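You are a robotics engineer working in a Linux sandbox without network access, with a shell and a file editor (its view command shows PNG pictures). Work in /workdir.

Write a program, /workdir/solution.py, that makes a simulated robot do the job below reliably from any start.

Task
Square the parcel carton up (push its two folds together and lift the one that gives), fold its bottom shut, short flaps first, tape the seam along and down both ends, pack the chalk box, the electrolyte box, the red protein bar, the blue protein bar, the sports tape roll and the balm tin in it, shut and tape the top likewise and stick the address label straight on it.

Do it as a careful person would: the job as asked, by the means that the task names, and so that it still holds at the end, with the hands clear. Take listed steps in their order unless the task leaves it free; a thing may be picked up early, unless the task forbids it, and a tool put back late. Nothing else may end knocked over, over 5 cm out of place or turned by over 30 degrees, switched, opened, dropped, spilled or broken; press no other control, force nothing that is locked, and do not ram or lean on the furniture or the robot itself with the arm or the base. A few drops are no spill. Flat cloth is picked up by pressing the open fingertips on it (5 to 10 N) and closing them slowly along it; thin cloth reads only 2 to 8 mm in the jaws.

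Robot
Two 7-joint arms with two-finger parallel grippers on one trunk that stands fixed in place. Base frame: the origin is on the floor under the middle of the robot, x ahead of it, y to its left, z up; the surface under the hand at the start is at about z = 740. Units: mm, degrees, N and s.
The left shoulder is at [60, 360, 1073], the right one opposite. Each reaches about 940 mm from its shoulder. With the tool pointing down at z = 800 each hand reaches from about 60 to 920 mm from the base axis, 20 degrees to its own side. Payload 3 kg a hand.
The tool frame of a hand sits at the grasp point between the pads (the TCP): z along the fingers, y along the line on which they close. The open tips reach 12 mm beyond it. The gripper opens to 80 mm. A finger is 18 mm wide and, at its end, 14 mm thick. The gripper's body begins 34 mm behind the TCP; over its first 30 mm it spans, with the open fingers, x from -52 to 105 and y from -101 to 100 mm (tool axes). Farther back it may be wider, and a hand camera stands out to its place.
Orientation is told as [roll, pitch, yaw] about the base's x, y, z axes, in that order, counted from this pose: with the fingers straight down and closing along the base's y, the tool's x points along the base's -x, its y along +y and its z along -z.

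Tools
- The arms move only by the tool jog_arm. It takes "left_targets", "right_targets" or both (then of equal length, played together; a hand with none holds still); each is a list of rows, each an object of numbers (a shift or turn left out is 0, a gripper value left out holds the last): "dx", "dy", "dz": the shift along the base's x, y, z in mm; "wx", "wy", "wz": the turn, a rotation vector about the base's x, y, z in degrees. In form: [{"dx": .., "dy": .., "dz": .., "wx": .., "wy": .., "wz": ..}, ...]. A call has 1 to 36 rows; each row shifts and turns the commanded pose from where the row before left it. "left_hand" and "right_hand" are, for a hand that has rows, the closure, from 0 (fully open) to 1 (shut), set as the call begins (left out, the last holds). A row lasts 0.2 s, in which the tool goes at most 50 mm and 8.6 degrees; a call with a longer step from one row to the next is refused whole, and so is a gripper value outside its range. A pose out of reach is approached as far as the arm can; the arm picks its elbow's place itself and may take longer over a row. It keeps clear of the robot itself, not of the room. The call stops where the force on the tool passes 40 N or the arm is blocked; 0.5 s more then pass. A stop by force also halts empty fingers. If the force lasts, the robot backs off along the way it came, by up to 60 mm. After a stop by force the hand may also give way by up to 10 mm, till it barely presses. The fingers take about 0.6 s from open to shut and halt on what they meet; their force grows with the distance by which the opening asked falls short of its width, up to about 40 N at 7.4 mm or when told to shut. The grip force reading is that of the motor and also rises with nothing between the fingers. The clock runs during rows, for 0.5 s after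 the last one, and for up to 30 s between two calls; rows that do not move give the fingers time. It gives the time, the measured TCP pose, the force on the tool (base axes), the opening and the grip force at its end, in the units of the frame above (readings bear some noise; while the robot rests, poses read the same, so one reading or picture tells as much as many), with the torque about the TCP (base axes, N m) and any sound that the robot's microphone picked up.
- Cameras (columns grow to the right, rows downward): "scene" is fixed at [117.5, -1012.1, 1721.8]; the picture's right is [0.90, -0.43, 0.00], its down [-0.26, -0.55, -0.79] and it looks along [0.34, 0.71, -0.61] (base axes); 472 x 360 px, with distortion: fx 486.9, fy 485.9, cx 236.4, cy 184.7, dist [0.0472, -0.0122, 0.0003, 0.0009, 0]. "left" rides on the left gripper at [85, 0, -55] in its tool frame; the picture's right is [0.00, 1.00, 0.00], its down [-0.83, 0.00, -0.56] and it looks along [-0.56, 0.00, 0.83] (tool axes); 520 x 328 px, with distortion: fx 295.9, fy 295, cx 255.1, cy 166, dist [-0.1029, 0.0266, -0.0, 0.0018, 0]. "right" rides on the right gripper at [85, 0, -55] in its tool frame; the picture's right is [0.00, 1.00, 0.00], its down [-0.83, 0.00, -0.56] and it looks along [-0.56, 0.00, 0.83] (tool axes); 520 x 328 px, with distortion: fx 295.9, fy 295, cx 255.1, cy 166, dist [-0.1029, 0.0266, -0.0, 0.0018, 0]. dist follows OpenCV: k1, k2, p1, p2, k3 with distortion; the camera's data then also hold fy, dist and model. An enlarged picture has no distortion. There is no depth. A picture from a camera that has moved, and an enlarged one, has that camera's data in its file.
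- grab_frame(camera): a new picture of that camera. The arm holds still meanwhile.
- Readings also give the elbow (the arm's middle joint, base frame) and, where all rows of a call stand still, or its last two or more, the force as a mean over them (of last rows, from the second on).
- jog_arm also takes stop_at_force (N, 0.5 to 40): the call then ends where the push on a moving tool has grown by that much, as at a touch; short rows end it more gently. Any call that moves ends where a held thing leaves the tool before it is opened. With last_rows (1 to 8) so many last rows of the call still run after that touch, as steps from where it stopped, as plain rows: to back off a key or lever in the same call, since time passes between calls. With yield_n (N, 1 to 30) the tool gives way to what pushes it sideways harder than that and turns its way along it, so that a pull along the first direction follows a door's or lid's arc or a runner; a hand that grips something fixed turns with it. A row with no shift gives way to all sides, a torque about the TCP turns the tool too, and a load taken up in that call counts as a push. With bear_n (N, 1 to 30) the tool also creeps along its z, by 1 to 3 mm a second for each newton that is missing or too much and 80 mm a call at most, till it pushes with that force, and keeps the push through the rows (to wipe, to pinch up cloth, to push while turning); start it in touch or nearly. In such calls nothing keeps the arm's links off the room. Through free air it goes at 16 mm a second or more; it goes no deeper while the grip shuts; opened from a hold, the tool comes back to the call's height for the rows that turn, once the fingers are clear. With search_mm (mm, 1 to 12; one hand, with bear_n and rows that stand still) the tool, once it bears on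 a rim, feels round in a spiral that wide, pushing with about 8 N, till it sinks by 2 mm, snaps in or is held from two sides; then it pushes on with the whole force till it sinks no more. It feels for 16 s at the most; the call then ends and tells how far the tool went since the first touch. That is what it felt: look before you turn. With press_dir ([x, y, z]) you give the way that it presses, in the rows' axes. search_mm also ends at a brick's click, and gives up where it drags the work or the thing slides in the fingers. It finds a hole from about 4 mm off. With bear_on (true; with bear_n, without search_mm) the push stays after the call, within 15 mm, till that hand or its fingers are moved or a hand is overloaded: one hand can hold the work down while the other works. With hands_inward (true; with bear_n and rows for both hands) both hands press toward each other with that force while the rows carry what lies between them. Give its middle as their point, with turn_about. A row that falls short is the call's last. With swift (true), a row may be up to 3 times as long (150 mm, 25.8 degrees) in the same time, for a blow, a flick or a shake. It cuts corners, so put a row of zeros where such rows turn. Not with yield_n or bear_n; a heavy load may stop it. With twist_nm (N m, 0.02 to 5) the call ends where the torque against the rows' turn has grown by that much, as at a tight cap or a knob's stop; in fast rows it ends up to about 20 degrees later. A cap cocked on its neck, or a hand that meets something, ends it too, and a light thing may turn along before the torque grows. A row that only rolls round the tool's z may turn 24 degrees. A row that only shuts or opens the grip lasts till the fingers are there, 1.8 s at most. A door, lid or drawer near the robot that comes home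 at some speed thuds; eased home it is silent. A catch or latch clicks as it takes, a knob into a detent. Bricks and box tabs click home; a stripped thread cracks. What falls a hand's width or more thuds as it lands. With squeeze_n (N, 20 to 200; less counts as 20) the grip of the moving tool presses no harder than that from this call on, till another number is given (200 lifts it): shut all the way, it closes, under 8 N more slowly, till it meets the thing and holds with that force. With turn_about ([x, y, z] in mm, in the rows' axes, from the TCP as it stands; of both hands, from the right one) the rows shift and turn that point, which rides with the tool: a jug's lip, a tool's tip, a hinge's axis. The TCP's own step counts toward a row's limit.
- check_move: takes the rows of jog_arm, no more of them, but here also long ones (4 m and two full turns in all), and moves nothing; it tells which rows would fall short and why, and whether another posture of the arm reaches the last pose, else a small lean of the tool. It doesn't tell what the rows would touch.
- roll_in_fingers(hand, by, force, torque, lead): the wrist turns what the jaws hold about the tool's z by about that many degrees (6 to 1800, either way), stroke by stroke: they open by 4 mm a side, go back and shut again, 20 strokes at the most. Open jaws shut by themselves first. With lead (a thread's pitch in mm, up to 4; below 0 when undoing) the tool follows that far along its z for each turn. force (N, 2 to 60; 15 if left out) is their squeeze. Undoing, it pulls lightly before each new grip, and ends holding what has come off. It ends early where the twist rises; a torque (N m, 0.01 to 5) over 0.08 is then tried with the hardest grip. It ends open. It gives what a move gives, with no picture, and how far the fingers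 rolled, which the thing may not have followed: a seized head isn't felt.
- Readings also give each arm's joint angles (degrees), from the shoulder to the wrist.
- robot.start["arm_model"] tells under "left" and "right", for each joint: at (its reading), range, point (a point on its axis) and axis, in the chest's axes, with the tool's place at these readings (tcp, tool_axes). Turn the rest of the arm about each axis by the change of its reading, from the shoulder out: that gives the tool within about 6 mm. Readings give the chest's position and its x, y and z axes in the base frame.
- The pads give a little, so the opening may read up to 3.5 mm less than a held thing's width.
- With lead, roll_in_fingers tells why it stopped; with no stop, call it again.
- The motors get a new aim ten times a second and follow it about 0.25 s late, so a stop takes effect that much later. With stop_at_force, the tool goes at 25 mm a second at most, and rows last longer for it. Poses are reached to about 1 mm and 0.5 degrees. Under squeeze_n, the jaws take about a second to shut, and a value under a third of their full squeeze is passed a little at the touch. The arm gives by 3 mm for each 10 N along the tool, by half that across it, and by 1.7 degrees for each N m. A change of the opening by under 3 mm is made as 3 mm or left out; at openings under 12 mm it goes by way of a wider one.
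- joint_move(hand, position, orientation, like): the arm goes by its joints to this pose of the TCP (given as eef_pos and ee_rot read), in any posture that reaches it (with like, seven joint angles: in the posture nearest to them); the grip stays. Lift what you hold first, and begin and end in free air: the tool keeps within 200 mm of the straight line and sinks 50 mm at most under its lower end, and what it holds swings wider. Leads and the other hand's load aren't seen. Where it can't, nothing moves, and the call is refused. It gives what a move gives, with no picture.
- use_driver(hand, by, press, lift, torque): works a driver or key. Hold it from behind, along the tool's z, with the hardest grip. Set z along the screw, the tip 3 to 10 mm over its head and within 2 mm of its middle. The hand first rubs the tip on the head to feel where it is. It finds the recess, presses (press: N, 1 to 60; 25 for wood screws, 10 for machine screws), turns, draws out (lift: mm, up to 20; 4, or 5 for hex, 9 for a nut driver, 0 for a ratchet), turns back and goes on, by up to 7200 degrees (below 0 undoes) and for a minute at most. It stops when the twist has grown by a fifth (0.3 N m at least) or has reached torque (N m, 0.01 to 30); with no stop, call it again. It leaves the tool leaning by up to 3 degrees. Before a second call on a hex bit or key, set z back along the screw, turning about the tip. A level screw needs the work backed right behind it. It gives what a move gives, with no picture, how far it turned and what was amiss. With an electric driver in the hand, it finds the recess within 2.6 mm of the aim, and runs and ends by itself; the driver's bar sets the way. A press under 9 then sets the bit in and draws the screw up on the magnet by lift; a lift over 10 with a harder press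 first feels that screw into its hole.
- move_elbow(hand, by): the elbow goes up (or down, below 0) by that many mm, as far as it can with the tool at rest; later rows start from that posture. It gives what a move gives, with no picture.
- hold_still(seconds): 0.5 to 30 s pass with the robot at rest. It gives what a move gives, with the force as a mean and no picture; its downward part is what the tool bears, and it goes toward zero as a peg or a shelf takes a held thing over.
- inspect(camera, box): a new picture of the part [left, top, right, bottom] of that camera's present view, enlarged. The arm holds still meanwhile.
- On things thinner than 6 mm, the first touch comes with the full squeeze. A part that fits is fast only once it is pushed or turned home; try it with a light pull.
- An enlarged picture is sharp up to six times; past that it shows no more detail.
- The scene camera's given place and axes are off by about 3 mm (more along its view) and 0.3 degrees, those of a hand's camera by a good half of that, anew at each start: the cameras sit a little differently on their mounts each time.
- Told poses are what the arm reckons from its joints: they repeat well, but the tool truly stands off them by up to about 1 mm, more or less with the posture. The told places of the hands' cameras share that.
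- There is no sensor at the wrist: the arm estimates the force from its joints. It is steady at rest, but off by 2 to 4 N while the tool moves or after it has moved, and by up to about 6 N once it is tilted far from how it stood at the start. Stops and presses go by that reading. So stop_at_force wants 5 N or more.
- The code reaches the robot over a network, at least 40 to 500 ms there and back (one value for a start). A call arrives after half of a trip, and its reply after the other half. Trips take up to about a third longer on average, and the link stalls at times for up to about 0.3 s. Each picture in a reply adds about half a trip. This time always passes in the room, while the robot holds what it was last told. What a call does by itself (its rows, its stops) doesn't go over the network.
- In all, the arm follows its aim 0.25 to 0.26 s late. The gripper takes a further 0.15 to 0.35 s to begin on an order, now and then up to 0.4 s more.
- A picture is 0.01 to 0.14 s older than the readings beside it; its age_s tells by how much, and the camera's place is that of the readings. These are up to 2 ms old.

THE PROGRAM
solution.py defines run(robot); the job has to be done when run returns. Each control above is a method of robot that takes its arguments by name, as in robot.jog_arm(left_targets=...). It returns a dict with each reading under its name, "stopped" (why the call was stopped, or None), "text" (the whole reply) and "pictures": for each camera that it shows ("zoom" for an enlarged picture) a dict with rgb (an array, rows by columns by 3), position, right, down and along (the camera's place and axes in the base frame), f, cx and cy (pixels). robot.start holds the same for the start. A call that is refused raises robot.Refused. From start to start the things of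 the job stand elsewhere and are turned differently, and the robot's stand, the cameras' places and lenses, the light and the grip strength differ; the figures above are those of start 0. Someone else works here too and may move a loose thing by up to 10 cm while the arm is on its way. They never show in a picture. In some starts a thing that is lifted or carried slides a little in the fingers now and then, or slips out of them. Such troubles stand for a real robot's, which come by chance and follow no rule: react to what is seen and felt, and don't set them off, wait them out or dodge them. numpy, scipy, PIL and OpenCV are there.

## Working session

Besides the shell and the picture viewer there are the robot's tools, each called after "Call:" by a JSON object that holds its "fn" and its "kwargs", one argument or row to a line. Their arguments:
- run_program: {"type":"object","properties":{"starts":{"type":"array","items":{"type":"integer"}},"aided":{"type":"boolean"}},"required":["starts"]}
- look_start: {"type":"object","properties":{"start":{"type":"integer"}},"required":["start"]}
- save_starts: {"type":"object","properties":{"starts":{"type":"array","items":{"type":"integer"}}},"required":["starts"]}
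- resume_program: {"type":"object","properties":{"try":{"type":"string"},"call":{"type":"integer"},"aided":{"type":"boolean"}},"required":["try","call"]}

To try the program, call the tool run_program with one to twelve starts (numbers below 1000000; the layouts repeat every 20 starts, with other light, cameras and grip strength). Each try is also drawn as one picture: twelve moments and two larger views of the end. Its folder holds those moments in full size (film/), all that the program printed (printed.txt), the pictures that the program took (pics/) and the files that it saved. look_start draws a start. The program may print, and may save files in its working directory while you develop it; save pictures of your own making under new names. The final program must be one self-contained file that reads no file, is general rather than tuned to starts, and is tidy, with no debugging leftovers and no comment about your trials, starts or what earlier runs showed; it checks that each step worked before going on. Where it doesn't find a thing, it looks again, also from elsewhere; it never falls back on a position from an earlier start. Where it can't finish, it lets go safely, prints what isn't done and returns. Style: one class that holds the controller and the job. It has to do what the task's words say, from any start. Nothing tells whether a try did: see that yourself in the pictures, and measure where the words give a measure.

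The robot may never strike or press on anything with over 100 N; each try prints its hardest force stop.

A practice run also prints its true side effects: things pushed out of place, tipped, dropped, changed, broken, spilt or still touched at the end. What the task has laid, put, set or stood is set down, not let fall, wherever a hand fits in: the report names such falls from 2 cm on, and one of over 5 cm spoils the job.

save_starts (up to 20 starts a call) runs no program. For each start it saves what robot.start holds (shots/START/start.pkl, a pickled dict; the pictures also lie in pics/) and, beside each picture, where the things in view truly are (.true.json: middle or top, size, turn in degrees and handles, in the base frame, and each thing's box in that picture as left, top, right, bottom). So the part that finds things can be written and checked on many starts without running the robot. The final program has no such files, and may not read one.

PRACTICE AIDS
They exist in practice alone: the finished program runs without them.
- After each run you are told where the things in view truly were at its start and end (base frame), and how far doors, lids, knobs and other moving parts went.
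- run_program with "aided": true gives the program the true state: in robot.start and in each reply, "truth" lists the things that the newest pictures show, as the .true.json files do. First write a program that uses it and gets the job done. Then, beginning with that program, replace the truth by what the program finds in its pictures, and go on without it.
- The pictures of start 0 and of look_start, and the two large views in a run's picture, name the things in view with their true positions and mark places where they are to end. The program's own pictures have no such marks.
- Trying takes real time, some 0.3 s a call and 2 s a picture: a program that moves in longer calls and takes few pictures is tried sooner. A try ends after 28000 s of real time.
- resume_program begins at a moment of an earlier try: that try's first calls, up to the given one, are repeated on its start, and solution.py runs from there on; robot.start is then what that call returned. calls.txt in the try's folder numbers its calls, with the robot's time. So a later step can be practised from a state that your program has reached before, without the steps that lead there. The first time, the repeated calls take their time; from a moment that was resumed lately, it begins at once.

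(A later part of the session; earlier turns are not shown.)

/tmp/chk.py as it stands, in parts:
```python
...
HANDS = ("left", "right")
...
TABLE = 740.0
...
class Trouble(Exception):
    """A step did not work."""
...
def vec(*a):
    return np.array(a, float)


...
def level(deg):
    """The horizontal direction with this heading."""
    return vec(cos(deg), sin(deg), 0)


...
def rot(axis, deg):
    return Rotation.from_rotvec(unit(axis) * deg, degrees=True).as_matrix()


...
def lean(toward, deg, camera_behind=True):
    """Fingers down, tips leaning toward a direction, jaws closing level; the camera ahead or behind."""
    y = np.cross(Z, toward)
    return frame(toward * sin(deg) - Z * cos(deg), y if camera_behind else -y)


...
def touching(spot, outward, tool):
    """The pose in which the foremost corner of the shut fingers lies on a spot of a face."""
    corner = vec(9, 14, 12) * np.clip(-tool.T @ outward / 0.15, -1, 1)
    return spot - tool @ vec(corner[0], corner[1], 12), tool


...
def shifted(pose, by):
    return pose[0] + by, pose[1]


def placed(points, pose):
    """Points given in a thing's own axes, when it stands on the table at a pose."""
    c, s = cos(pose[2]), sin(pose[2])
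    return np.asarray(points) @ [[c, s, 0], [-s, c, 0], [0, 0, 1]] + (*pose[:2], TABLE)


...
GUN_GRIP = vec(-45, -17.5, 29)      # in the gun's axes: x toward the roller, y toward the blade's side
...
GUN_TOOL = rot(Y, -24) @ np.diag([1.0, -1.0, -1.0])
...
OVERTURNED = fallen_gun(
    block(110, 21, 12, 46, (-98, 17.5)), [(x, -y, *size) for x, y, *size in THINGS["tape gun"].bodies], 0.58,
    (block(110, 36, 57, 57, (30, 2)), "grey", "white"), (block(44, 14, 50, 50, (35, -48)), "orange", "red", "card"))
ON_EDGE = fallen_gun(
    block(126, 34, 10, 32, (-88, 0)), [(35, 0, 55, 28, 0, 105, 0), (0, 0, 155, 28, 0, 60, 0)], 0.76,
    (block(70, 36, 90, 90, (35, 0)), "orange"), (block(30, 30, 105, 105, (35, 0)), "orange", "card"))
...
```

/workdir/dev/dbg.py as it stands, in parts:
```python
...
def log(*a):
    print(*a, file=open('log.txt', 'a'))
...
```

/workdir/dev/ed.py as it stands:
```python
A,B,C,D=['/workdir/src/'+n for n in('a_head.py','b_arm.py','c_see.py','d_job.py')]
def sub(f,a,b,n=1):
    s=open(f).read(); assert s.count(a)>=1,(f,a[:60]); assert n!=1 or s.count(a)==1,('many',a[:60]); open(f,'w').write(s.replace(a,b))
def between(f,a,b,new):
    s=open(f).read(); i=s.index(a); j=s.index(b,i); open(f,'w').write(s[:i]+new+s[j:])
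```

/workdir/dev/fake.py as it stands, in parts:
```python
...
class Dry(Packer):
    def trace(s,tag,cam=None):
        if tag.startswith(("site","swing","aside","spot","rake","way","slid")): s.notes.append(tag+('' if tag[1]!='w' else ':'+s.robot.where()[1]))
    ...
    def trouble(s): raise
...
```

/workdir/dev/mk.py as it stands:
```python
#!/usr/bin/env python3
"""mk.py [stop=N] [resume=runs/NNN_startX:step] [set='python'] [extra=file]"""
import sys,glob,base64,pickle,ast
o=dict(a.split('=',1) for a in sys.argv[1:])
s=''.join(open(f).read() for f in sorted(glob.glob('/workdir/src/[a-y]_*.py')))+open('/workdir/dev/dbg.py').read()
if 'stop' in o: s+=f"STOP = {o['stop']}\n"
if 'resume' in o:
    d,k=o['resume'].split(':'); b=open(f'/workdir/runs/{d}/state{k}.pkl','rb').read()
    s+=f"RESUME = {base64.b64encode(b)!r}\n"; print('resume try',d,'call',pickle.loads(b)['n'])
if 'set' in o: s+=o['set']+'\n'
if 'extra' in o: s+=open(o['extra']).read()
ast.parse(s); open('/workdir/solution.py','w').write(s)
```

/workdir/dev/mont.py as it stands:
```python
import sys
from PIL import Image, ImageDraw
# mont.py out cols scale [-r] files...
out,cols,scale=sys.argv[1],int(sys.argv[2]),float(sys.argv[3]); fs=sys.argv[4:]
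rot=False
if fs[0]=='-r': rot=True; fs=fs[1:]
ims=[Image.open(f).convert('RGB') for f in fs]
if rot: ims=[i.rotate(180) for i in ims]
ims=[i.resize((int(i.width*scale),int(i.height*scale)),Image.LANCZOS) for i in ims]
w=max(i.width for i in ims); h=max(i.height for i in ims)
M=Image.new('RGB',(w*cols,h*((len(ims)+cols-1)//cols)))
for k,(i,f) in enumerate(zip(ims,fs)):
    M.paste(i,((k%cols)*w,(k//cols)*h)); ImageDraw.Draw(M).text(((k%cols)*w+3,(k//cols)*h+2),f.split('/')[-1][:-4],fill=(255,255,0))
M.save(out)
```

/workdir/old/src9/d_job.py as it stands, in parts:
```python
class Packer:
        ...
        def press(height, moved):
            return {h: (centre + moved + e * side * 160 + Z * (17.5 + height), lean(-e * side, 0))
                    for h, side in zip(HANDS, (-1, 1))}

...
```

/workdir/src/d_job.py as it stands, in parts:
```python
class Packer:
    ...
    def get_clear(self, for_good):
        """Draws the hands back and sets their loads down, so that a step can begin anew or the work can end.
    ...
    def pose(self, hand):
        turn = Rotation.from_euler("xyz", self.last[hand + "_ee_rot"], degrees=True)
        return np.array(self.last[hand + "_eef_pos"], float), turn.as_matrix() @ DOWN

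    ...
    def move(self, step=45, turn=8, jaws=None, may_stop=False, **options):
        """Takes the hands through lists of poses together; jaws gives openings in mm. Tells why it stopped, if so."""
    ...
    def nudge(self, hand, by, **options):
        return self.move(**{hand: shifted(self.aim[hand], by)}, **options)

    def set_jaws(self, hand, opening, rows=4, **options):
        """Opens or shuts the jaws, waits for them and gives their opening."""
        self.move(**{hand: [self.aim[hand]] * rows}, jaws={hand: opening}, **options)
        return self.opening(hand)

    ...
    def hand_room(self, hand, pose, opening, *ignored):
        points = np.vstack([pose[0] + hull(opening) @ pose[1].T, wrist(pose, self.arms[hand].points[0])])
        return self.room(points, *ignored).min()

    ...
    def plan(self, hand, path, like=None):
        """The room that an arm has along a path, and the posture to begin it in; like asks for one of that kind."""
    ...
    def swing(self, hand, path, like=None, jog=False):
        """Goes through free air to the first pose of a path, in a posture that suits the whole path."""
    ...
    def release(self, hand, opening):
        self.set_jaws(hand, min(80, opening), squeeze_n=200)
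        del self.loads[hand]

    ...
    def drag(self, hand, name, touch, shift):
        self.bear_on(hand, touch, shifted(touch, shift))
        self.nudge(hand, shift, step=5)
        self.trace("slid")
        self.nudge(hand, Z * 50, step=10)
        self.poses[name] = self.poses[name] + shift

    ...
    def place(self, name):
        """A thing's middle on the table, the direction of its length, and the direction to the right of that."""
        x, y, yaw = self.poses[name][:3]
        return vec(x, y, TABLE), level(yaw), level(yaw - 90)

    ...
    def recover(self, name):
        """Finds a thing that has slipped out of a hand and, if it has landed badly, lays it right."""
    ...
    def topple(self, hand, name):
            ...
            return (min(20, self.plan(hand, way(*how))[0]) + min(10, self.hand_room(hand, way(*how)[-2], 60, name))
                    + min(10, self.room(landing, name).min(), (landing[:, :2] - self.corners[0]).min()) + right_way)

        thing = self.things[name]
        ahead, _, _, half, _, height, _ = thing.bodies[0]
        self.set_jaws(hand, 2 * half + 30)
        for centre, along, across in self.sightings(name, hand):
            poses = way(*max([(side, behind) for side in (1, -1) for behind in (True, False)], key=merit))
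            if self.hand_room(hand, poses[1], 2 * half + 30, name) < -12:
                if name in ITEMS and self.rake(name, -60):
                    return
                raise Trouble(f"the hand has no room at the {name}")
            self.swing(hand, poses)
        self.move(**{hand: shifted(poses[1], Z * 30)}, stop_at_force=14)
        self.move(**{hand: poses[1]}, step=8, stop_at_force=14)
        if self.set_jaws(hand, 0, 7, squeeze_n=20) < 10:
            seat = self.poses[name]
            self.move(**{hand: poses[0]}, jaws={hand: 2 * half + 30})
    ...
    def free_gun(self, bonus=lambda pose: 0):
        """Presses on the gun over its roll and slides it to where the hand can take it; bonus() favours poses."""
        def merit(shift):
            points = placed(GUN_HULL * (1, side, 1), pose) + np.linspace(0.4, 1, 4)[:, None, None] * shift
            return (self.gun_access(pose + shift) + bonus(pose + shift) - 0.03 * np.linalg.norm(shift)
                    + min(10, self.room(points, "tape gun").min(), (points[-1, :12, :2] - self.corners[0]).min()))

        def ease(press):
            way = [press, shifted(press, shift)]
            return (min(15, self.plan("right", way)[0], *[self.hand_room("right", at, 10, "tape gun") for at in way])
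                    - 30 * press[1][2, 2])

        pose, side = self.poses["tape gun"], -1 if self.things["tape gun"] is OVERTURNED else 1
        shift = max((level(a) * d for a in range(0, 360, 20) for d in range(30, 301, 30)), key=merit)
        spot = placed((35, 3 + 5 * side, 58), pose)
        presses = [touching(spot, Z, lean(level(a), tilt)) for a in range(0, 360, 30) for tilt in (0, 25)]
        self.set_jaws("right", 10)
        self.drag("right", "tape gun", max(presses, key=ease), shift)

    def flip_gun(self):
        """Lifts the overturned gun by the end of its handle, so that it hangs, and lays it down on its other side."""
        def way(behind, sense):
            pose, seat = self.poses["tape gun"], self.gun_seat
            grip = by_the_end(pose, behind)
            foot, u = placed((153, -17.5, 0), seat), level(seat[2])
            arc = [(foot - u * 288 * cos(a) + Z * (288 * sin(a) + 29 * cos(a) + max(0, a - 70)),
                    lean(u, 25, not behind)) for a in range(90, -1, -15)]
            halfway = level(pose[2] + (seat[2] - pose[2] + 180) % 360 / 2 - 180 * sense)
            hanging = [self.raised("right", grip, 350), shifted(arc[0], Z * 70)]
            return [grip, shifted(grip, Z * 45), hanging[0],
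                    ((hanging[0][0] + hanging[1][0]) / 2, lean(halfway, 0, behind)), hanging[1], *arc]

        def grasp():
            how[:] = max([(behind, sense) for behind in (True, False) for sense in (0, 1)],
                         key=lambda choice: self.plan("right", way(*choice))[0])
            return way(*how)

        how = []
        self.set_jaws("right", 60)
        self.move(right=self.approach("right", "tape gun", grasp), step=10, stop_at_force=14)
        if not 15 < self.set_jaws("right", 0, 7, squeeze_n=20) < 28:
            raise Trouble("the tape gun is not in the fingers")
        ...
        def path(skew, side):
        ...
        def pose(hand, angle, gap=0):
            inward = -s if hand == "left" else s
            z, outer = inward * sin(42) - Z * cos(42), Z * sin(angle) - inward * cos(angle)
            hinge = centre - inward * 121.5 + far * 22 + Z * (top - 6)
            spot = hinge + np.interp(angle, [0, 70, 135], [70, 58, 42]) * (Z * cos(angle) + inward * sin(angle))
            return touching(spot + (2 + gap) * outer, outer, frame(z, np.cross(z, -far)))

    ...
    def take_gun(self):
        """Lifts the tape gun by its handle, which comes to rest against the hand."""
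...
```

```bash
cd /workdir && sed -n 298,392p src/c_see.py; sed -n 1139,1288p src/d_job.py
```

```text
    "carton": FLAT,
    "tape gun": Thing(lambda: [disc(75, 53, 54, (35, 8.5)), block(130, 21, 12, 46, (-87, -17.5))],
                      weights(-0.5, red=1), (["red"], 53, 3000, 9000), [(-35, -8, 0)],
                      [(-88, -17.5, 65, 11, 0, 46, 0), (35, 8.5, 0, 0, 55, 56, 0), (135, -42, 8, 8, 12, 55, 0)],
                      0.2, 0.85),
    "label": Thing(lambda: [block(114, 76, 75, 75)], weights(-1, white=1, grey=-0.1), (["white"], 75, 3000, 12000),
                   [(0, 0, 0)], [(26, 0, 59, 60, 0, 75, 0), (0, 0, 57, 38, 0, 75, 0)], 0.05, 0.9),
    "leaflet": Thing(lambda: [np.vstack([block(0, 420, 0, 0, (-96, 0)), block(0, 420, 265, 265)])],
                     weights(0, white=1, card=0.5, orange=0.5), (["white"], 0, 15000, 1e6), [(0, 0, 0)],
                     [(0, 0, 96, 215, 0, 265, 0.36)], 0, 0.92),
    **{name: item(it) for name, it in ITEMS.items()},
    "left bench": barrier(170), "right bench": barrier(170), "wall": barrier(2000)}

OVERTURNED = fallen_gun(
    block(110, 21, 12, 46, (-98, 17.5)), [(x, -y, *size) for x, y, *size in THINGS["tape gun"].bodies], 0.58,
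    (block(110, 36, 57, 57, (30, 2)), "grey", "white"), (block(44, 14, 50, 50, (35, -48)), "orange", "red", "card"))
ON_EDGE = fallen_gun(
    block(126, 34, 10, 32, (-88, 0)), [(35, 0, 55, 28, 0, 105, 0), (0, 0, 155, 28, 0, 60, 0)], 0.76,
    (block(70, 36, 90, 90, (35, 0)), "orange"), (block(30, 30, 105, 105, (35, 0)), "orange", "card"))
NOSE_DOWN = fallen_gun(
    block(126, 34, 7, 28, (-88, 0)) @ rot(Y, 50).T + Z * 87,
    [(-68, 0, 25, 28, 0, 200, 0), (25, 0, 118, 28, 0, 125, 0)], 0.76, (block(70, 36, 60, 60, (85, 0)), "orange"))
UPTURNED_TIN = THINGS["balm tin"]._replace(weights=weights(-1, white=1, grey=1, yellow=1, black=0), least=0.8,
                                           patch=(["white", "grey"], 22, 1000, 4000))
TIN_ON_RIM = item(ITEMS["balm tin"], True)._replace(
    weights=weights(-1, yellow=1, white=1, grey=1, card=0, black=0), patch=(["yellow"], 26, 120, 6000),
    starts=around(0, -5), least=0.55, marks=[(block(30, 8, 48, 48, (0, 6)), "white", "grey")])
FORMS = {   # how a thing may lie after a fall; the first is the right way
    "tape gun": [THINGS["tape gun"]._replace(starts=around(35, 8.5) + around(-10, 0), least=0.75),
                 OVERTURNED, ON_EDGE, NOSE_DOWN],
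    **{name: [THINGS[name], item(it, True)] for name, it in ITEMS.items()}}
FORMS["balm tin"] += [TIN_ON_RIM, UPTURNED_TIN]
HELD_GUN = THINGS["tape gun"]._replace(shape=lambda sag: [part - Z * sag for part in THINGS["tape gun"].shape()])
STUCK_LABEL = THINGS["label"]._replace(shape=lambda: [block(114, 76, UPRIGHT, UPRIGHT)])

SURVEY = [((480, 400), (480, -400)), ((760, 380), (740, -80)), ((700, 60), (700, -460))]   # for each hand to look at
SHOULDERS = dict(left=vec(60, 360, 1073), right=vec(60, -360, 1073))
BEST_SITE = vec(520, -20, TABLE)
OUTLINE = np.vstack([block(246, width, 0, 0) for width in (177, 90, 0)] + [block(120, 177, 0, 0)])
WORK_ROOM = np.vstack([   # the outermost places of the carton and of the hands at work on it, in its axes
    block(364, 132, 0, 0), block(310, 166, 0, 0), block(250, 196, 0, 0), block(120, 196, 0, 0),
    *[block(60, width, 42, 42, (-200, 0)) for width in (60, 140, 210)],
    [(-262, -88, 55), (-275, 112, 65), (-387, -95, 111), (-376, -148, 217), (-251, -189, 182), (-175, -189, 160),
     (-124, -189, 207), (48, -206, 113)]])
SEAM = 117                          # the heading of the seam that suits both arms
RAKES = [   # the ways to lean the hand, from a stroke's heading
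    (180, 30, False), (180, 22, True), (90, 22, True), (-90, 22, True), (90, 52, False), (-90, 52, False)]


def reaching_hand(pose):
    """The hand that takes an item at a pose: the left one, as far to the right as it reaches with ease."""
    return "right" if pose[1] < np.interp(pose[0], (600, 750), (-150, 0)) else "left"


def grips(name, pose):
    """The ways to take an item at a pose by its narrow sides."""
    it = ITEMS[name]
    ways = [level(pose[2] + turn) for turn in range(0, 360, 180 if it.length > it.width else 30)]
    middle = vec(*pose[:2], TABLE + max(it.height - 4, 17))
    return [(middle - toward * (it.middle - it.reach), lean(toward, it.tilt)) for toward in ways]


def by_the_end(pose, camera_behind):
    """The grip on the end of the overturned gun's handle."""
    return placed((-135, 17.5, 29), pose), lean(level(pose[2]), 25, camera_behind)


def leeway(name, pose, sites, seam=SEAM, work=WORK_ROOM, form=OPEN[UPRIGHT]):
    """How far a thing at a pose keeps from the work at each site, and the hand that takes it from the carton there."""
    hand = placed(GUN_HAND, pose)
    if name in ITEMS:
        middle, shoulder = placed(Z * 20, pose), SHOULDERS[reaching_hand(pose)]
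        leaning = lean(unit((middle - shoulder) * (1, 1, 0)), 20)
        hand = np.vstack([placed(disc(190, 60, 60)[:18], pose),
                          *[wrist((middle, tool), shoulder) for tool in (DOWN, leaning)]])
    hand = hand - sites[:, None] * (1, 1, 0)
    return np.minimum(distance(sites[:, None] + work @ rot(Z, seam).T, THINGS[name].bodies, pose).min(1) - 5,
                      distance(hand, form.bodies, (0, 0, seam)).min(1) - 5)
    def pack(self, name):
        if name in self.dropped and self.lies_inside(name):
            return self.poses.pop(name, None)
        self.pick(name)
        if np.linalg.norm(self.place("carton")[0] - self.site) > 50:
            self.put_aside(self.packing)
            self.slide_carton(self.site)
            self.pick(name)
        self.dropped.add(name)
        self.put_in(name)
        if not self.lies_inside(name):
            raise Trouble("it is not to be seen in the carton")

    def lies_inside(self, name):
        """Looks into the carton and tells if an item's colour shows there, or the tin's bare underside on its pile."""
        centre, _, far = self.place("carton")
        self.pack_with("left")
        self.swing("left", [viewpoint(centre + Z * 50, far, 3, 400)])
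        view = self.look("left")
        part = share(view, [block(200, 140, 20, 60)], self.poses["carton"], ITEMS[name].colour)
        self.inside(name, view, part)
        bare = share(view, [disc(46, 85, 85, (0, -35))], self.poses["carton"], "white", "grey")
        return part > 0.004 or self.things[name] is UPTURNED_TIN and bare > 0.7

    def near(self, name):
        """An item and those around it, the nearest first."""
        gaps = {other: np.linalg.norm(self.place(other)[0] - self.place(name)[0]) for other in self.poses}
        return [other for other in sorted(gaps, key=gaps.get) if other in ITEMS and gaps[other] < 180]

    def look_round(self, name):
        hand = self.hand_for(name)
        self.swing(hand, [overlook(np.maximum(self.place(name)[0], (450, -np.inf, 0)))])
        view = self.look(hand)
        for other in self.near(name):
            self.sight(other, [view])

    def access(self, name, pose):
        """The room that a hand has at an item, among the other things and beside the arm's own base."""
        hand = reaching_hand(pose)
        return min(max(self.hand_room(hand, grip, ITEMS[name].width + 26, name) for grip in grips(name, pose)),
                   np.linalg.norm((pose - self.arms[hand].points[0])[:2]) - 330)

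    def pick(self, name):
        """Lifts an item by its narrow sides."""
        def merit(grip):
            return (3 * min(10, self.hand_room(hand, grip, width + 26, name))
                    + min(20, self.plan(hand, [shifted(grip, Z * 45), grip])[0])
                    + 2 * grip[1][:, 0] @ self.aim[hand][1][:, 0])

        def grasp():
            if self.access(name, self.poses[name]) < -12:
                raise Trouble(f"the hand has no room at the {name}")
            return [max(grips(name, self.poses[name]), key=merit)]

        width = ITEMS[name].width
        if name not in self.poses:
            self.fallen.add(name)
        self.recover(name)
        self.free_item(name)
        hand = self.hand_for(name)
        self.set_jaws(hand, width + 26)
        grip = self.approach(hand, name, grasp)
        self.trace("room %s %d" % (hand, self.hand_room(hand, grip, width + 26, name)), None)
        self.move(**{hand: grip}, step=10, stop_at_force=14)
        if abs(self.set_jaws(hand, 0, 7, squeeze_n=20) - ITEMS[name].height) < 4:
            self.things[name] = FORMS[name][1]
            raise Trouble(f"the {name} stands on its edge")
        self.lift(hand, name, grip, THINGS[name].shape()[0], width - 1)

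    def free_item(self, name):
        """Gives the hand room at an item: rakes it into the open, or else moves away what stands next to it."""
        for _ in range(5):
            self.look_round(name)
            free = [other for other in self.near(name) if self.access(other, self.poses[other]) >= 0]
            if name in free:
                return
            if self.rake(name, 26) or self.make_way(name) or self.move_gun_off(name):
                continue
            if free:
                self.pick(free[0])
                self.put_aside(self.packing)
            elif not self.rake(name, self.access(name, self.poses[name]) + 20):
                return

    def make_way(self, name):
        """Slides the open carton away from an item that lies too close to it; tells if it did."""
        shifts = [level(a) * d for d in (70, 100, 130, 160) for a in range(0, 360, 15)]
        sites = np.vstack([self.place("carton")[0], self.site + shifts])
        room = np.minimum(self.room(sites[:, None] + OUTLINE @ rot(Z, SEAM).T, "carton").min(1),
                          sites[:, 0] - max(380, self.corners[0, 0] + 60))
        apart = leeway(name, self.poses[name], sites, SEAM, OUTLINE).clip(None, 0)
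        best = np.argmax(apart - 1000 * (room < 12))
        helps = self.things["carton"] is OPEN[UPRIGHT] and room[best] >= 12 and apart[best] > apart[0] + 15
        if helps:
            self.trace("way %s %d %d" % ((sites[best] - sites[0]).round(), apart[0], apart[best]), None)
            self.slide_carton(sites[best])
        return helps

    def move_gun_off(self, name):
        """Slides the gun away from an item that has fallen close to it; tells if it did."""
        def apart(pose):
            return distance(self.place(name)[0], THINGS["tape gun"].bodies, pose)

        if name not in ITEMS or apart(self.poses["tape gun"]) > 80:
            return False
        if self.gun_home is None:
            self.gun_home = self.poses["tape gun"]
        self.pack_with("right")
        self.free_gun(lambda pose: min(120, apart(pose)) / 4 + min(5, leeway("tape gun", pose, self.site[None])[0]))
        self.trace("way gun %s" % self.poses["tape gun"].round(), None)
        self.fallen.add("tape gun")
        self.find("tape gun", "right")
        return True

    def rake(self, name, least):
        """Draws an item over the table with the fingertips, if a stroke has at least this merit; tells if it did."""
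        def strokes(shift):
            """The merit and the poses of a stroke, for each way to hold the hand."""
            goal = (centre + shift)[:2]
            access = min(self.access(name, vec(*goal, yaw)) for yaw in (self.poses[name][2], heading(shift) + 90))
            lane = min(self.room(outline + np.linspace(0.3, 1, 5)[:, None, None] * shift, name).min(),
                       (goal - self.corners[0]).min() - 45, (self.corners[1] - goal).min() - 45)
            for rank, (turn, tilt, camera_behind) in enumerate(RAKES):
                behind = ((outline - centre) @ unit(shift)).min() - 14 - 12 * abs(sin(turn))
                start = centre + unit(shift) * behind + Z * 26, lean(level(heading(shift) + turn), tilt, camera_behind)
                poses = [self.raised(hand, start, 130), shifted(start, Z * 45), start, shifted(start, shift)]
                room = min(8, lane, *[self.hand_room(hand, pose, 14, name) for pose in poses[2:]])
                yield min(access, 20) + min(2 * room, 10 * room) - rank - 0.03 * np.linalg.norm(shift), poses

        hand = self.hand_for(name)
        self.set_jaws(hand, 14)
        shifts = [level(a) * d for a in range(0, 360, 15) for d in range(40, 181, 20)]
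        for centre, _, _ in self.sightings(name, hand):
            outline = placed(np.vstack([THINGS[name].shape()[0] * (k, 1, 1) for k in (0, 0.5, 1)]), self.poses[name])
            best = sorted((stroke for shift in shifts for stroke in strokes(shift)), key=lambda stroke: stroke[0])[-32:]
            merit, way = max(best, key=lambda stroke: stroke[0] + 3 * min(10, self.plan(hand, stroke[1])[0]))
            if merit < least:
                return False
            self.swing(hand, way)
        shift = way[3][0] - way[2][0]
        self.trace("rake %s merit %d plan %d lean %d cam %d" % (shift.round(), merit, self.plan(hand, way)[0], wrap(heading(way[2][1][:, 2]) - heading(shift)), 100 * way[2][1][2, 0]), None)
        self.move(**{hand: way[1]}, stop_at_force=14)
        self.move(**{hand: way[2]}, step=8, stop_at_force=12)
        self.move(**{hand: way[3]}, step=8, stop_at_force=12, may_stop=True)
        self.nudge(hand, Z * 60 - unit(shift) * 8, step=20)
        self.move(**{hand: self.raised(hand, self.aim[hand], 130)})
        self.poses[name] = self.poses[name] + shift
        return True

    def put_in(self, name):
```

```bash
cd /workdir && python3 - <<'E'
import sys; sys.path.insert(0,'dev')
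from ed import *
sub(D,'''            if self.hand_room(hand, poses[1], 2 * half + 30, name) < -12:
''','''            room = self.hand_room(hand, poses[1], 2 * half + 30, name)
            if room < 0 and thing is ON_EDGE:
                return self.tip_gun()
            if room < -12:
''')
between(D,'''        def ease(press):
            way = [press, shifted(press, shift)]''','''    def flip_gun(self):''','''        pose, side = self.poses["tape gun"], -1 if self.things["tape gun"] is OVERTURNED else 1
        self.drag_gun((35, 3 + 5 * side, 58), [lean(level(a), tilt) for a in range(0, 360, 30) for tilt in (0, 25)],
                      max((level(a) * d for a in range(0, 360, 20) for d in range(30, 301, 30)), key=merit))

    def tip_gun(self):
        """Draws the standing gun over by the top of its roll, away from what leaves no room to pinch it."""
        def room(away):
            landing = centre + along * 35 + away * 80 + Z * 30
            return min(self.room(landing, "tape gun"), (landing[:2] - self.corners[0]).min() + 20)

        centre, along, across = self.place("tape gun")
        away = max((across, -across), key=room)
        if room(away) < 45:
            raise Trouble("the tape gun has no room to lie down")
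        tools = [lean(-away, tilt, behind) for tilt in (12, 25, 38) for behind in (True, False)]
        self.drag_gun((35, 0, 105), tools, away * 75)

    def drag_gun(self, spot, tools, shift):
        """Presses on a spot of the gun, with the handiest of these tool axes, and draws it along."""
        def ease(press):
            way = [press, shifted(press, shift)]
            return (min(15, self.plan("right", way)[0], *[self.hand_room("right", at, 10, "tape gun") for at in way])
                    - 30 * press[1][2, 2])

        presses = [touching(placed(spot, self.poses["tape gun"]), Z, tool) for tool in tools]
        self.set_jaws("right", 10)
        self.drag("right", "tape gun", max(presses, key=ease), shift)

''')
E
cat > dev/e_tip.py <<'E'
_begin = begin
def begin(robot):
    b = _begin(robot); b.robot.n = 200
    b.aim = {h: b.pose(h) for h in HANDS}
    b.gun_home = b.gun_seat = vec(546, -325, -3); b.poses['tape gun'] = vec(440, -230, -3); b.fallen.add('tape gun')
    return b
E
python3 dev/mk.py resume=117_start239:5 stop=6 extra=dev/e_tip.py
```

```text
resume try 117_start239 call 160
```

Call:
{"fn": "resume_program", "kwargs": {
  "try": "117_start239",
  "call": 200,
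  "aided": true
}}

```text
start 239: the program ran to its end; ended at 642 s after 83 calls; force stops 0; side effects: none; picture: runs/118_start239/film.png
truly, at the start (base frame, mm): parcel carton middle [531.0, 112.0, 742.0], turned -79.0 degrees; chalk box middle [748.0, 205.0, 757.0], turned -147.0 degrees; parcel carton inside top [487.0, 103.0, 828.0], turned -79.0 degrees; electrolyte box middle [423.0, 409.0, 753.0], turned 93.0 degrees; red protein bar middle [402.0, 268.0, 749.0], turned -124.0 degrees; blue protein bar middle [639.0, 383.0, 749.0], turned -178.0 degrees; sports tape roll middle [336.0, 393.0, 752.0], turned -133.0 degrees; balm tin middle [533.0, 442.0, 751.0], turned 87.0 degrees; address label middle [656.0, -490.0, 815.0], turned -85.0 degrees; parcel carton back bottom flap middle [473.0, -73.0, 752.0], turned to 0.0 degrees (shut 90.0, open 0.0); parcel carton back wall middle [565.0, -54.0, 752.0], turned to 178.0 degrees (shut 90.0, open 0.0); parcel carton right bottom flap middle [484.0, -107.0, 745.0], turned to -0.0 degrees (shut 90.0, open 0.0); parcel carton right wall middle [572.0, -89.0, 745.0], turned to 2.0 degrees (shut 90.0, open 0.0); parcel carton front bottom flap middle [439.0, 94.0, 742.0], turned to 0.0 degrees (shut 90.0, open 0.0); parcel carton back top flap middle [657.0, -36.0, 752.0], turned to 0.0 degrees (shut 90.0, open 0.0); parcel carton left bottom flap middle [436.0, 129.0, 749.0], turned to 0.0 degrees (shut 90.0, open 0.0)
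truly, at the end (base frame, mm): parcel carton middle [412.0, -65.0, 876.0], turned -63.0 degrees; chalk box middle [748.0, 205.0, 757.0], turned -147.0 degrees; parcel carton inside top [489.0, -25.0, 921.0], turned -63.0 degrees; electrolyte box middle [423.0, 409.0, 753.0], turned 93.0 degrees; blue protein bar middle [639.0, 383.0, 749.0], turned -178.0 degrees; sports tape roll middle [336.0, 393.0, 752.0], turned -133.0 degrees; balm tin middle [533.0, 442.0, 751.0], turned 87.0 degrees; address label middle [656.0, -490.0, 815.0], turned -85.0 degrees; parcel carton left bottom flap middle [453.0, 45.0, 923.0], turned to 90.0 degrees (shut 90.0, open 0.0); parcel carton right bottom flap middle [525.0, -95.0, 923.0], turned to 90.0 degrees (shut 90.0, open 0.0); parcel carton left wall middle [433.0, 84.0, 876.0], turned to 89.9 degrees (shut 90.0, open 0.0); parcel carton right wall middle [545.0, -133.0, 876.0], turned to 89.9 degrees (shut 90.0, open 0.0); parcel carton back bottom flap middle [528.0, -5.0, 927.0], turned to 90.3 degrees (shut 90.0, open 0.0); parcel carton front bottom flap middle [450.0, -45.0, 927.0], turned to 90.2 degrees (shut 90.0, open 0.0); parcel carton back wall middle [566.0, 15.0, 876.0], turned to 90.1 degrees (shut 90.0, open 0.0); red tape gun middle [555.0, -325.0, 769.0], turned -3.0 degrees
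truly, parts that move: parcel carton back bottom flap turns from 90 (shut) to 0 (open) degrees: 0 at the start, -2.2 to 90.3 on the way, 90.3 at the end; parcel carton back wall turns from 90 (shut) to 0 (open) degrees: 178 at the start, 47.3 to 178 on the way, 90.1 at the end; parcel carton right bottom flap turns from 90 (shut) to 0 (open) degrees: -0 at the start, -0.3 to 120.4 on the way, 90 at the end; parcel carton right wall turns from 90 (shut) to 0 (open) degrees: 2 at the start, 2 to 132.7 on the way, 89.9 at the end; parcel carton front bottom flap turns from 90 (shut) to 0 (open) degrees: 0 at the start, -2.1 to 90.3 on the way, 90.2 at the end; parcel carton back top flap turns from 90 (shut) to 0 (open) degrees: 0 at the start, 0 to 2.5 on the way, 2.5 at the end; parcel carton left bottom flap turns from 90 (shut) to 0 (open) degrees: 0 at the start, -0.1 to 120.2 on the way, 90 at the end; parcel carton left wall turns from 90 (shut) to 0 (open) degrees: 2 at the start, 2 to 132.7 on the way, 89.9 at the end
```

```bash
cd /workdir && cat runs/118_start239/log.txt | cut -c1-170 | head -50
```

```text
== tape the bottom step 5 #200 t469
      forms 0.97 0.02 0.58 0.30 ([484.0, -335.0, 769.0], -25.0, 0)
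44   see tape gun q0.97 [484, -335, -24] err 0.3 -0.0 0.5 
45   see HALF189 q0.97 [487, -26, 117, 53, 56] err -0.6 0.6 -0.1 
46 again #217 t499 [412, -65, 876] -63.0 90  L [-8,8,28] o64.6 m28 R [-1,0,0] o80.0 m36
47   see SHUT189 q0.98 [489, -28, 116] err 0.6 -1.7 -1.1 
48   see tape gun q0.98 [485, -334, -24] err 0.8 0.6 0.7 
49   see tape gun q0.98 [484, -334, -24] err 0.5 0.6 0.8 
50 lifted #233 t532  L [-6,5,25] o64.7 m28 R [-1,0,-7] o22.0 g23 m17
51 inhand 0.98 [ 3.7  0.  -3.5] true [ 1. -0. 25.] [-93. -18.  30.] #239 t543 [412, -66, 876] -63.0 90  L [-6,6,25] o64.7 m28 R [-2,-1,-6] o22.0 m37
52 wall #241 t549  L [-5,5,24] o64.7 m28 R [0,-5,-5] o23.2 m23 rip
53 up #242 t553  L [-5,5,25] o64.7 m28 R [1,-5,-3] o24.8 m25 rip, rip
54 over #243 t556  L [-5,5,25] o64.7 m28 R [0,-1,-7] o22.0 m31
55 felt 9.0 #247 t561  L [-5,4,24] o64.7 m28 R [1,-1,0] o22.0 m30
56 top #248 t564  L [-5,5,25] o64.7 m28 R [-1,-2,1] o22.0 m28 rip, rip
57 brace #253 t573  L [-4,4,27] o65.6 m57 R [0,0,0] o22.1 m27
58 end #254 t578  L [-2,3,27] o65.6 m57 R [0,-1,-1] o22.3 m45 rip, rip, rip
59 corner #256 t582  L [-2,3,26] o65.6 m57 R [-2,2,-8] o23.6 m47
60 down give 1.00 #257 t585  L [-1,2,26] o65.6 m57 R [-3,3,-7] o28.6 m50 rip, rip
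61 cut #258 t588  L [-1,2,26] o65.6 m57 R [-2,4,-4] o26.6 m30 snap
62 away #260 t594  L [-1,3,27] o65.6 m57 R [-2,0,-7] o22.1 m33
63   see SHUT189 q0.97 [487, -23, 118] err -1.8 2.1 0.6 
64 tape 60 62 61 62 60 85 83 83 83 84 84 84 84 86 86 87 86 86 87 87 | 37 38 36 38 39 58 62 62 62 62 65 64 66 69 70 70 70 73 70 72 #283 t640 [412, -65, 876] -63.0 90  L [-
== keep the room free step 6 #283 t640
end t640 cpu 6
```

```bash
cd /workdir && sed -n '/def astride/,/def press_shut/p' src/d_job.py; sed -n '/def tape(self/,/def turn_over/p' src/d_job.py; grep -hE "^[0-9]+ (again|shut) " runs/1*/log.txt | sed -E 's/^[0-9]+ (\w+) .* L (\[[^]]*\]) o[0-9.]* (m[0-9]+).*/\1\2\3/' | tr '\n' ' '; cd runs/118_start239; ls *.png | head -12 | tr '\n' ' '; python3 ../../dev/mont.py /tmp/m.png 2 1.3 t046_again.png t051_inhand.png
```

```text
    def astride(self, top, height):
        """The left hand's pose over both long flaps, near the left end of the seam."""
        centre, s, _ = self.place("carton")
        return centre + s * 85 + Z * (top + 14.7 + height), lean(-s, 25)

    def fold_long(self, top, near_angle, far_angle):
        """Holds the short flaps down, creases each long flap by its end and leaves the left hand holding all shut."""
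        def hold(height):
            return centre + Z * (top + 7.5 + height), lean(-far, 24, False)

        def pinch(side, angle, out=0):
            turn = rot(s, -angle * side)
            return centre + far * 87 * side + Z * (top - 2) - s * (98 + out) + turn @ Z * 68, turn @ lean(s, 70, False)

        def crease(side, start, end):
            self.move(right=[pinch(side, angle) for angle in np.linspace(start, end, 8)[1:]], step=15)

        def grasp(side, angle):
            self.move(right=pinch(side, angle, 50), jaws=dict(right=44))
            self.move(right=pinch(side, angle), step=20)
            if not 1 < self.set_jaws("right", 0) < 8:
                raise Trouble("the long flap is not in the fingers")

        def let_go(side, angle):
            self.set_jaws("right", 30)
            self.move(right=pinch(side, angle, 55), step=15)

        self.move(**{h: [self.aim[h]] * 3 for h in HANDS}, jaws=dict(left=80, right=44))
        for centre, s, far in self.sightings("carton", *HANDS):
            self.swing("left", [hold(130), hold(0), self.astride(top, 130), self.astride(top, 0)])
            self.swing("right", [shifted(pinch(-1, 0, 90), Z * 40), *[pinch(k, a) for k in (-1, 1) for a in (0, 68)]])
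        grasp(-1, near_angle)
        if near_angle < 20:
            self.move(left=hold(45))
            self.move(left=hold(0), step=8)
            self.trace("hold")
            crease(-1, near_angle, 40)
            self.move(left=shifted(hold(60), s * 10 + far * 15))
        self.move(left=[shifted(hold(130), s * 60 + far * 20), self.astride(top, 130)])
        crease(-1, 40, 68)
        self.wait(15)
        crease(-1, 68, 40)
        let_go(-1, 40)
        self.poses["carton"][3] = 38
        self.trace("f1")
        grasp(1, far_angle)
        crease(1, far_angle, 68)
        self.wait(5)
        crease(1, 68, 45)
        self.move(left=self.astride(top, 75))
        self.move(left=self.astride(top, 44), step=8)
        self.trace("f2")
        let_go(1, 45)
        self.press_shut(top)
        self.nudge("right", Z * 100 - s * 60)
        self.trace("shut")

    def press_shut(self, top):
    def tape(self, top):
        """Rolls the gun up the right end, along the seam and down the left end, and cuts the tape there.

        On the ends, the wrist twists on to press the roller; more and more, since the handle prises the jaws open.
        A strong grip gives less and so gets less twist, or the roller would push the carton away.
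        Between prised jaws the gun swivels off the seam, so the hand goes the other way as the twist grows.
        """
        centre, s, far = self.place("carton")

        def gun(along, height, slant, twist=0):
            u, v = s * sin(slant) - Z * cos(slant), -s * cos(slant) - Z * sin(slant)
            tool = np.column_stack([u, v, np.cross(u, v)]) @ GUN_TOOL
            spot = centre + s * along + far * max(0, -twist - 6) + Z * (top + height)
            return spot - tool @ roller, rot(far, twist) @ tool

        def brace(height):
            return centre + far * 76 + s * 60 + Z * (top + 15 + height), lean(-far, 36)

        def roll(step, *stations):
            """Moves the roller on straight lines through (along, height, slant, twist) stations."""
            poses = []
            for station in stations:
                n = int(np.ceil(max(abs(vec(*station) - at) / (step, step, 3, 1.5)))) or 1
                poses += [gun(*p) for p in np.linspace(at, station, n + 1)[1:]]
                at[:] = station
            self.draw_gun(poses)
            return self.last["right_wrist_force"][2]

        wall = 123.3 + 12
        at = vec(-wall - 40, 60, 12, 0)
        roller = (GUN_ROLLER - GUN_GRIP) @ GUN_TOOL
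        self.swing("right", [gun(*at), gun(-wall, -50, 12, 8), gun(-wall, 12, 12), gun(0, 12, 0), gun(wall, 12, -48),
                             gun(wall, -50, -52, -12), gun(wall + 10, -50, -26)], TAPE_POSTURE)
        roller = self.roller_in_hand()
        give = np.interp(self.last["right_grasp_force"], (26, 42), (1, 0.5))
        roll(30, (-wall - 40, -50, 12, 0), (-wall - 8, -50, 12, 0))
        for twist in (6, 8, 10, 12):
            roll(3, (-wall, -50, 12, at[3]), (-wall, -50, 12, twist))
            self.trace("wall", None)
            if "heard: rip" in self.last["text"]:       # the tape has taken
                break
        else:
            roll(6, (-wall - 8, -50, 12, 0), (-wall - 40, -50, 12, 0))
            raise Trouble("the tape does not take")
        roll(4, (-wall, -2, 12, twist + 4.5))
        self.trace("up", None)
        free = roll(4, (-wall + 1, 5, 12, twist + 1), (-wall + 2, 13, 12, twist - 5), (-wall + 8, 16, 12, 0),
                    (-wall + 20, 16, 12, 0))
        self.trace("over", None)
        height = next((h for h in np.arange(13.5, -6, -1.5) if roll(3, (-wall + 20, h, 12, 0)) > free + 6), None)
        if height is None:
            raise Trouble("the roller does not meet the top")
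        roller, at[1] = roller + GUN_TOOL[0] * (height - 9), 9
        self.trace("felt %.1f" % height, None)
        roll(10, (-20, 8.5, 5, 0))
        self.trace("top", None)
        if self.opening("right") > 25:
            raise Trouble("the roller has caught on something")
        self.move(left=shifted(self.astride(top, 70), s * 40))
        self.swing("left", [shifted(brace(70), s * 30), brace(0)], BRACE_POSTURE)
        self.move(left=brace(15))
        self.move(left=brace(-10), step=4)
        self.trace("brace", None)
        roll(10, (30, 8.5, -13, 0), (wall - 18, 6, -46, 0))
        self.trace("end", None)
        for wide in wall + vec(0, 4, 8):
            roll(4, (wall - 7, 8, -48, 0), (wide - 1, 10, -48, 0), (wide + 3, 2, -48, 0), (wide, -8, -47.5, -2.5))
            borne = roll(4, (wall, -15, -47.5, -6))
            self.trace("corner", None)
            if borne < free + 10:
                break
        roll(4, (wall, -50, -47.5, -18 * give))
        self.trace("down give %.2f" % give, None)
        roll(4, (wall + 1, -50, -40, -13 * give), (wall + 7, -50, -26, -9 * give))
        self.trace("cut", None)
        roll(6, (wall + 22, -50, -30, -4 * give))
        roll(30, (wall + 14, -5, -44, 0), (wall + 8, 26, -44, 0), (wall - 20, 32, -44, 0), (30, 50, -15, 0))
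        self.trace("away", None)
        self.nudge("left", Z * 80 + far * 20)

    # ---- turning over ----

    def turn_over(self):
shut[0,-2,13]m34 shut[-1,0,13]m38 again[0,-2,15]m37 shut[-1,3,16]m32 shut[0,2,16]m37 shut[2,-1,13]m38 shut[2,-1,12]m42 shut[2,1,14]m25 shut[-1,2,20]m33 shut[1,-1,13]m26 shut[2,1,11]m33 shut[0,0,11]m38 shut[3,1,17]m30 shut[0,-2,15]m31 shut[0,-1,16]m36 again[-2,-1,17]m34 shut[-1,3,15]m26 shut[0,0,14]m41 shut[1,-3,14]m43 shut[0,0,14]m32 shut[-1,0,15]m26 shut[1,-2,15]m25 shut[0,0,16]m26 shut[0,-1,14]m32 shut[2,1,11]m31 shut[1,0,11]m30 shut[1,-1,14]m25 shut[0,0,11]m26 shut[1,3,13]m26 shut[0,0,15]m41 shut[-4,0,16]m39 shut[-1,0,17]m42 shut[2,-3,20]m25 shut[5,-1,21]m34 shut[1,-4,14]m33 shut[0,-2,13]m40 shut[0,2,16]m41 shut[1,2,13]m33 shut[2,1,15]m39 shut[-1,4,18]m30 again[-1,2,16]m29 shut[1,0,18]m36 shut[-3,1,13]m33 shut[-2,-1,14]m38 shut[2,1,12]m31 shut[0,-1,13]m37 shut[-3,1,11]m41 shut[0,0,18]m30 shut[1,-2,15]m36 shut[-2,0,14]m42 again[0,0,15]m42 shut[1,-1,17]m25 shut[0,0,18]m42 shut[-1,2,15]m41 shut[-2,0,12]m44 shut[0,3,14]m33 shut[1,0,14]m38 shut[-1,2,14]m31 shut[1,0,12]m37 shut[0,1,16]m26 shut[-4,0,16]m33 shut[-2,2,18]m30 shut[1,-1,16]m38 shut[-4,1,12]m40 shut[-2,1,12]m44 shut[-2,2,19]m31 shut[-1,1,15]m42 shut[-2,2,15]m46 shut[1,2,16]m25 shut[1,0,20]m32 shut[0,0,17]m42 shut[1,1,16]m46 shut[-1,-1,12]m33 again[-2,-3,16]m33 shut[-1,-3,13]m40 shut[0,0,14]m41 shut[0,-1,13]m44 shut[-2,2,15]m33 shut[-1,3,15]m39 shut[-1,0,13]m31 shut[1,1,13]m37 shut[-2,2,19]m30 shut[-1,0,18]m38 shut[-1,4,21]m31 shut[-1,-2,17]m39 shut[1,-1,16]m25 shut[-2,1,18]m32 shut[-1,0,18]m42 again[-2,2,14]m42 again[-3,2,16]m42 shut[0,2,18]m41 shut[-1,0,14]m44 shut[0,0,14]m32 shut[0,1,14]m39 shut[-1,2,12]m31 shut[-3,2,18]m31 shut[2,0,17]m38 shut[0,1,15]m25 shut[1,2,18]m43 shut[-1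,-1,12]m41 shut[0,1,10]m31 shut[-3,2,12]m40 shut[-1,-3,15]m42 again[-2,0,15]m41 shut[1,0,18]m25 shut[0,0,17]m42 shut[0,-1,16]m46 shut[-2,0,16]m41 shut[-1,0,14]m43 shut[-1,2,12]m31 shut[2,2,12]m37 shut[-1,-1,15]m26 shut[-1,0,16]m34 shut[1,1,15]m42 shut[2,-2,14]m46 shut[1,2,16]m26 shut[2,1,14]m33 shut[-1,2,21]m31 shut[3,0,17]m38 shut[1,-1,18]m25 shut[3,0,19]m32 shut[-1,-1,15]m26 shut[-1,3,14]m26 shut[1,1,17]m34 shut[-2,2,17]m31 shut[-2,1,16]m38 again[-8,8,28]m28 film.png s044_tape.png s045_carton.png s047_carton.png s048_tape.png s049_tape.png s063_carton.png t046_again.png t051_inhand.png t064_tape.png 
```

View /workdir/runs/118_start239/s047_carton.png

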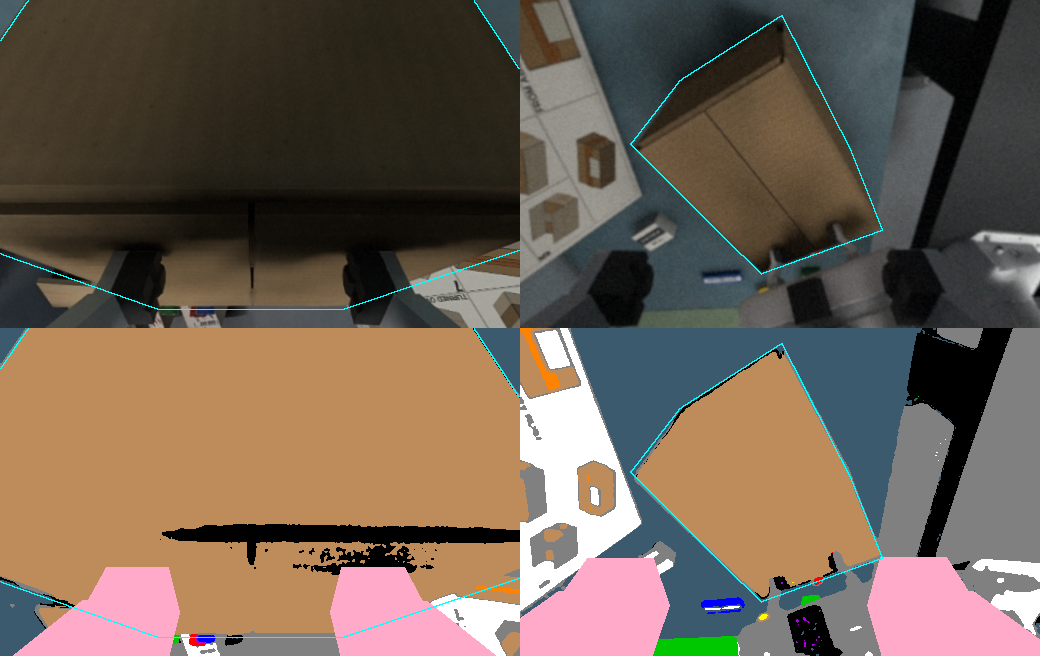

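```bash
cd /workdir && cat > dev/e_tip.py <<'E'
def run(robot):
    b = begin(robot); b.robot.n = 200
    b.aim = {h: b.pose(h) for h in HANDS}
    b.gun_home = b.gun_seat = vec(546, -325, -3); b.poses['tape gun'] = vec(440, -230, -3); b.fallen.add('tape gun')
    def stand(x, y, yaw):
        b.take_gun()
        G = rot(Z, yaw) @ rot(Y, -35) @ np.column_stack([-X, -Z, -Y])
        pose = vec(x, y, TABLE + 54) + G @ (GUN_GRIP - (35, 8.5, 29)), G @ GUN_TOOL
        out = -G[:, 2]
        b.swing('right', [shifted(pose, Z * 200 - out * 60), shifted(pose, Z * 15 - out * 60), pose])
        b.move(right=[shifted(pose, Z * 15 - out * 60), shifted(pose, Z * 15)], step=20)
        b.move(right=shifted(pose, -Z * 10), step=3, stop_at_force=6, may_stop=True)
        b.trace('stood')
        b.release('right', 80)
        b.nudge('right', -out * 70, step=5, may_stop=True); b.nudge('right', Z * 200)
        b.poses['tape gun'] = vec(x, y, 0); b.fallen.add('tape gun'); b.trace('standing')
    try:
        for x, y, yaw in CASES:
            stand(x, y, yaw)
            try: b.recover('tape gun')
            except Trouble: b.trouble(); b.get_clear(False); b.recover('tape gun')
            b.trace('recovered')
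    except Exception: log(traceback.format_exc()); b.trace('x')
E
python3 dev/mk.py resume=117_start239:5 set='CASES=[(480,-222,0),(520,-215,20)]' extra=dev/e_tip.py
```

```text
resume try 117_start239 call 160
```

Call:
{"fn": "resume_program", "kwargs": {
  "try": "117_start239",
  "call": 200,
  "aided": true
}}

```text
start 239: the program ran to its end; ended at 640 s after 78 calls; force stops 0; side effects: none; picture: runs/119_start239/film.png
truly, at the start (base frame, mm): parcel carton middle [531.0, 112.0, 742.0], turned -79.0 degrees; chalk box middle [748.0, 205.0, 757.0], turned -147.0 degrees; parcel carton inside top [487.0, 103.0, 828.0], turned -79.0 degrees; electrolyte box middle [423.0, 409.0, 753.0], turned 93.0 degrees; red protein bar middle [402.0, 268.0, 749.0], turned -124.0 degrees; blue protein bar middle [639.0, 383.0, 749.0], turned -178.0 degrees; sports tape roll middle [336.0, 393.0, 752.0], turned -133.0 degrees; balm tin middle [533.0, 442.0, 751.0], turned 87.0 degrees; address label middle [656.0, -490.0, 815.0], turned -85.0 degrees; parcel carton back bottom flap middle [473.0, -73.0, 752.0], turned to 0.0 degrees (shut 90.0, open 0.0); parcel carton back wall middle [565.0, -54.0, 752.0], turned to 178.0 degrees (shut 90.0, open 0.0); parcel carton right bottom flap middle [484.0, -107.0, 745.0], turned to -0.0 degrees (shut 90.0, open 0.0); parcel carton right wall middle [572.0, -89.0, 745.0], turned to 2.0 degrees (shut 90.0, open 0.0); parcel carton front bottom flap middle [439.0, 94.0, 742.0], turned to 0.0 degrees (shut 90.0, open 0.0); parcel carton back top flap middle [657.0, -36.0, 752.0], turned to 0.0 degrees (shut 90.0, open 0.0); parcel carton left bottom flap middle [436.0, 129.0, 749.0], turned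 to 0.0 degrees (shut 90.0, open 0.0)
truly, at the end (base frame, mm): parcel carton middle [410.0, -66.0, 876.0], turned -63.0 degrees; chalk box middle [748.0, 205.0, 757.0], turned -147.0 degrees; parcel carton inside top [487.0, -26.0, 921.0], turned -63.0 degrees; electrolyte box middle [423.0, 409.0, 753.0], turned 93.0 degrees; blue protein bar middle [639.0, 383.0, 749.0], turned -178.0 degrees; sports tape roll middle [336.0, 393.0, 752.0], turned -133.0 degrees; address label middle [656.0, -490.0, 815.0], turned -85.0 degrees; parcel carton right bottom flap middle [523.0, -96.0, 925.0], turned to 87.6 degrees (shut 90.0, open 0.0); parcel carton right wall middle [543.0, -134.0, 876.0], turned to 89.9 degrees (shut 90.0, open 0.0); parcel carton back bottom flap middle [534.0, -2.0, 953.0], turned to 53.0 degrees (shut 90.0, open 0.0); parcel carton front bottom flap middle [440.0, -50.0, 953.0], turned to 53.0 degrees (shut 90.0, open 0.0); red tape gun middle [512.0, -215.0, 817.0], turned 176.0 degrees; parcel carton right top flap middle [543.0, -134.0, 787.0], turned to 0.0 degrees (shut 90.0, open 0.0); parcel carton back wall middle [564.0, 14.0, 876.0], turned to 90.1 degrees (shut 90.0, open 0.0); parcel carton left bottom flap middle [451.0, 44.0, 925.0], turned to 87.6 degrees (shut 90.0, open 0.0); leaflet middle [839.0, -97.0, 873.0], turned -92.0 degrees
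truly, parts that move: parcel carton back bottom flap turns from 90 (shut) to 0 (open) degrees: 0 at the start, 0 to 53 on the way, 53 at the end; parcel carton back wall turns from 90 (shut) to 0 (open) degrees: 178 at the start, 90.1 to 178 on the way, 90.1 at the end; parcel carton right bottom flap turns from 90 (shut) to 0 (open) degrees: -0 at the start, -0 to 87.6 on the way, 87.6 at the end; parcel carton right wall turns from 90 (shut) to 0 (open) degrees: 2 at the start, 2 to 89.9 on the way, 89.9 at the end; parcel carton front bottom flap turns from 90 (shut) to 0 (open) degrees: 0 at the start, 0 to 53 on the way, 53 at the end; parcel carton back top flap turns from 90 (shut) to 0 (open) degrees: 0 at the start, 0 to 1.4 on the way, 1.4 at the end; parcel carton left bottom flap turns from 90 (shut) to 0 (open) degrees: 0 at the start, 0 to 87.6 on the way, 87.6 at the end; parcel carton left wall turns from 90 (shut) to 0 (open) degrees: 89.9 at the start, 89.9 to 89.9 on the way, 89.9 at the end
```

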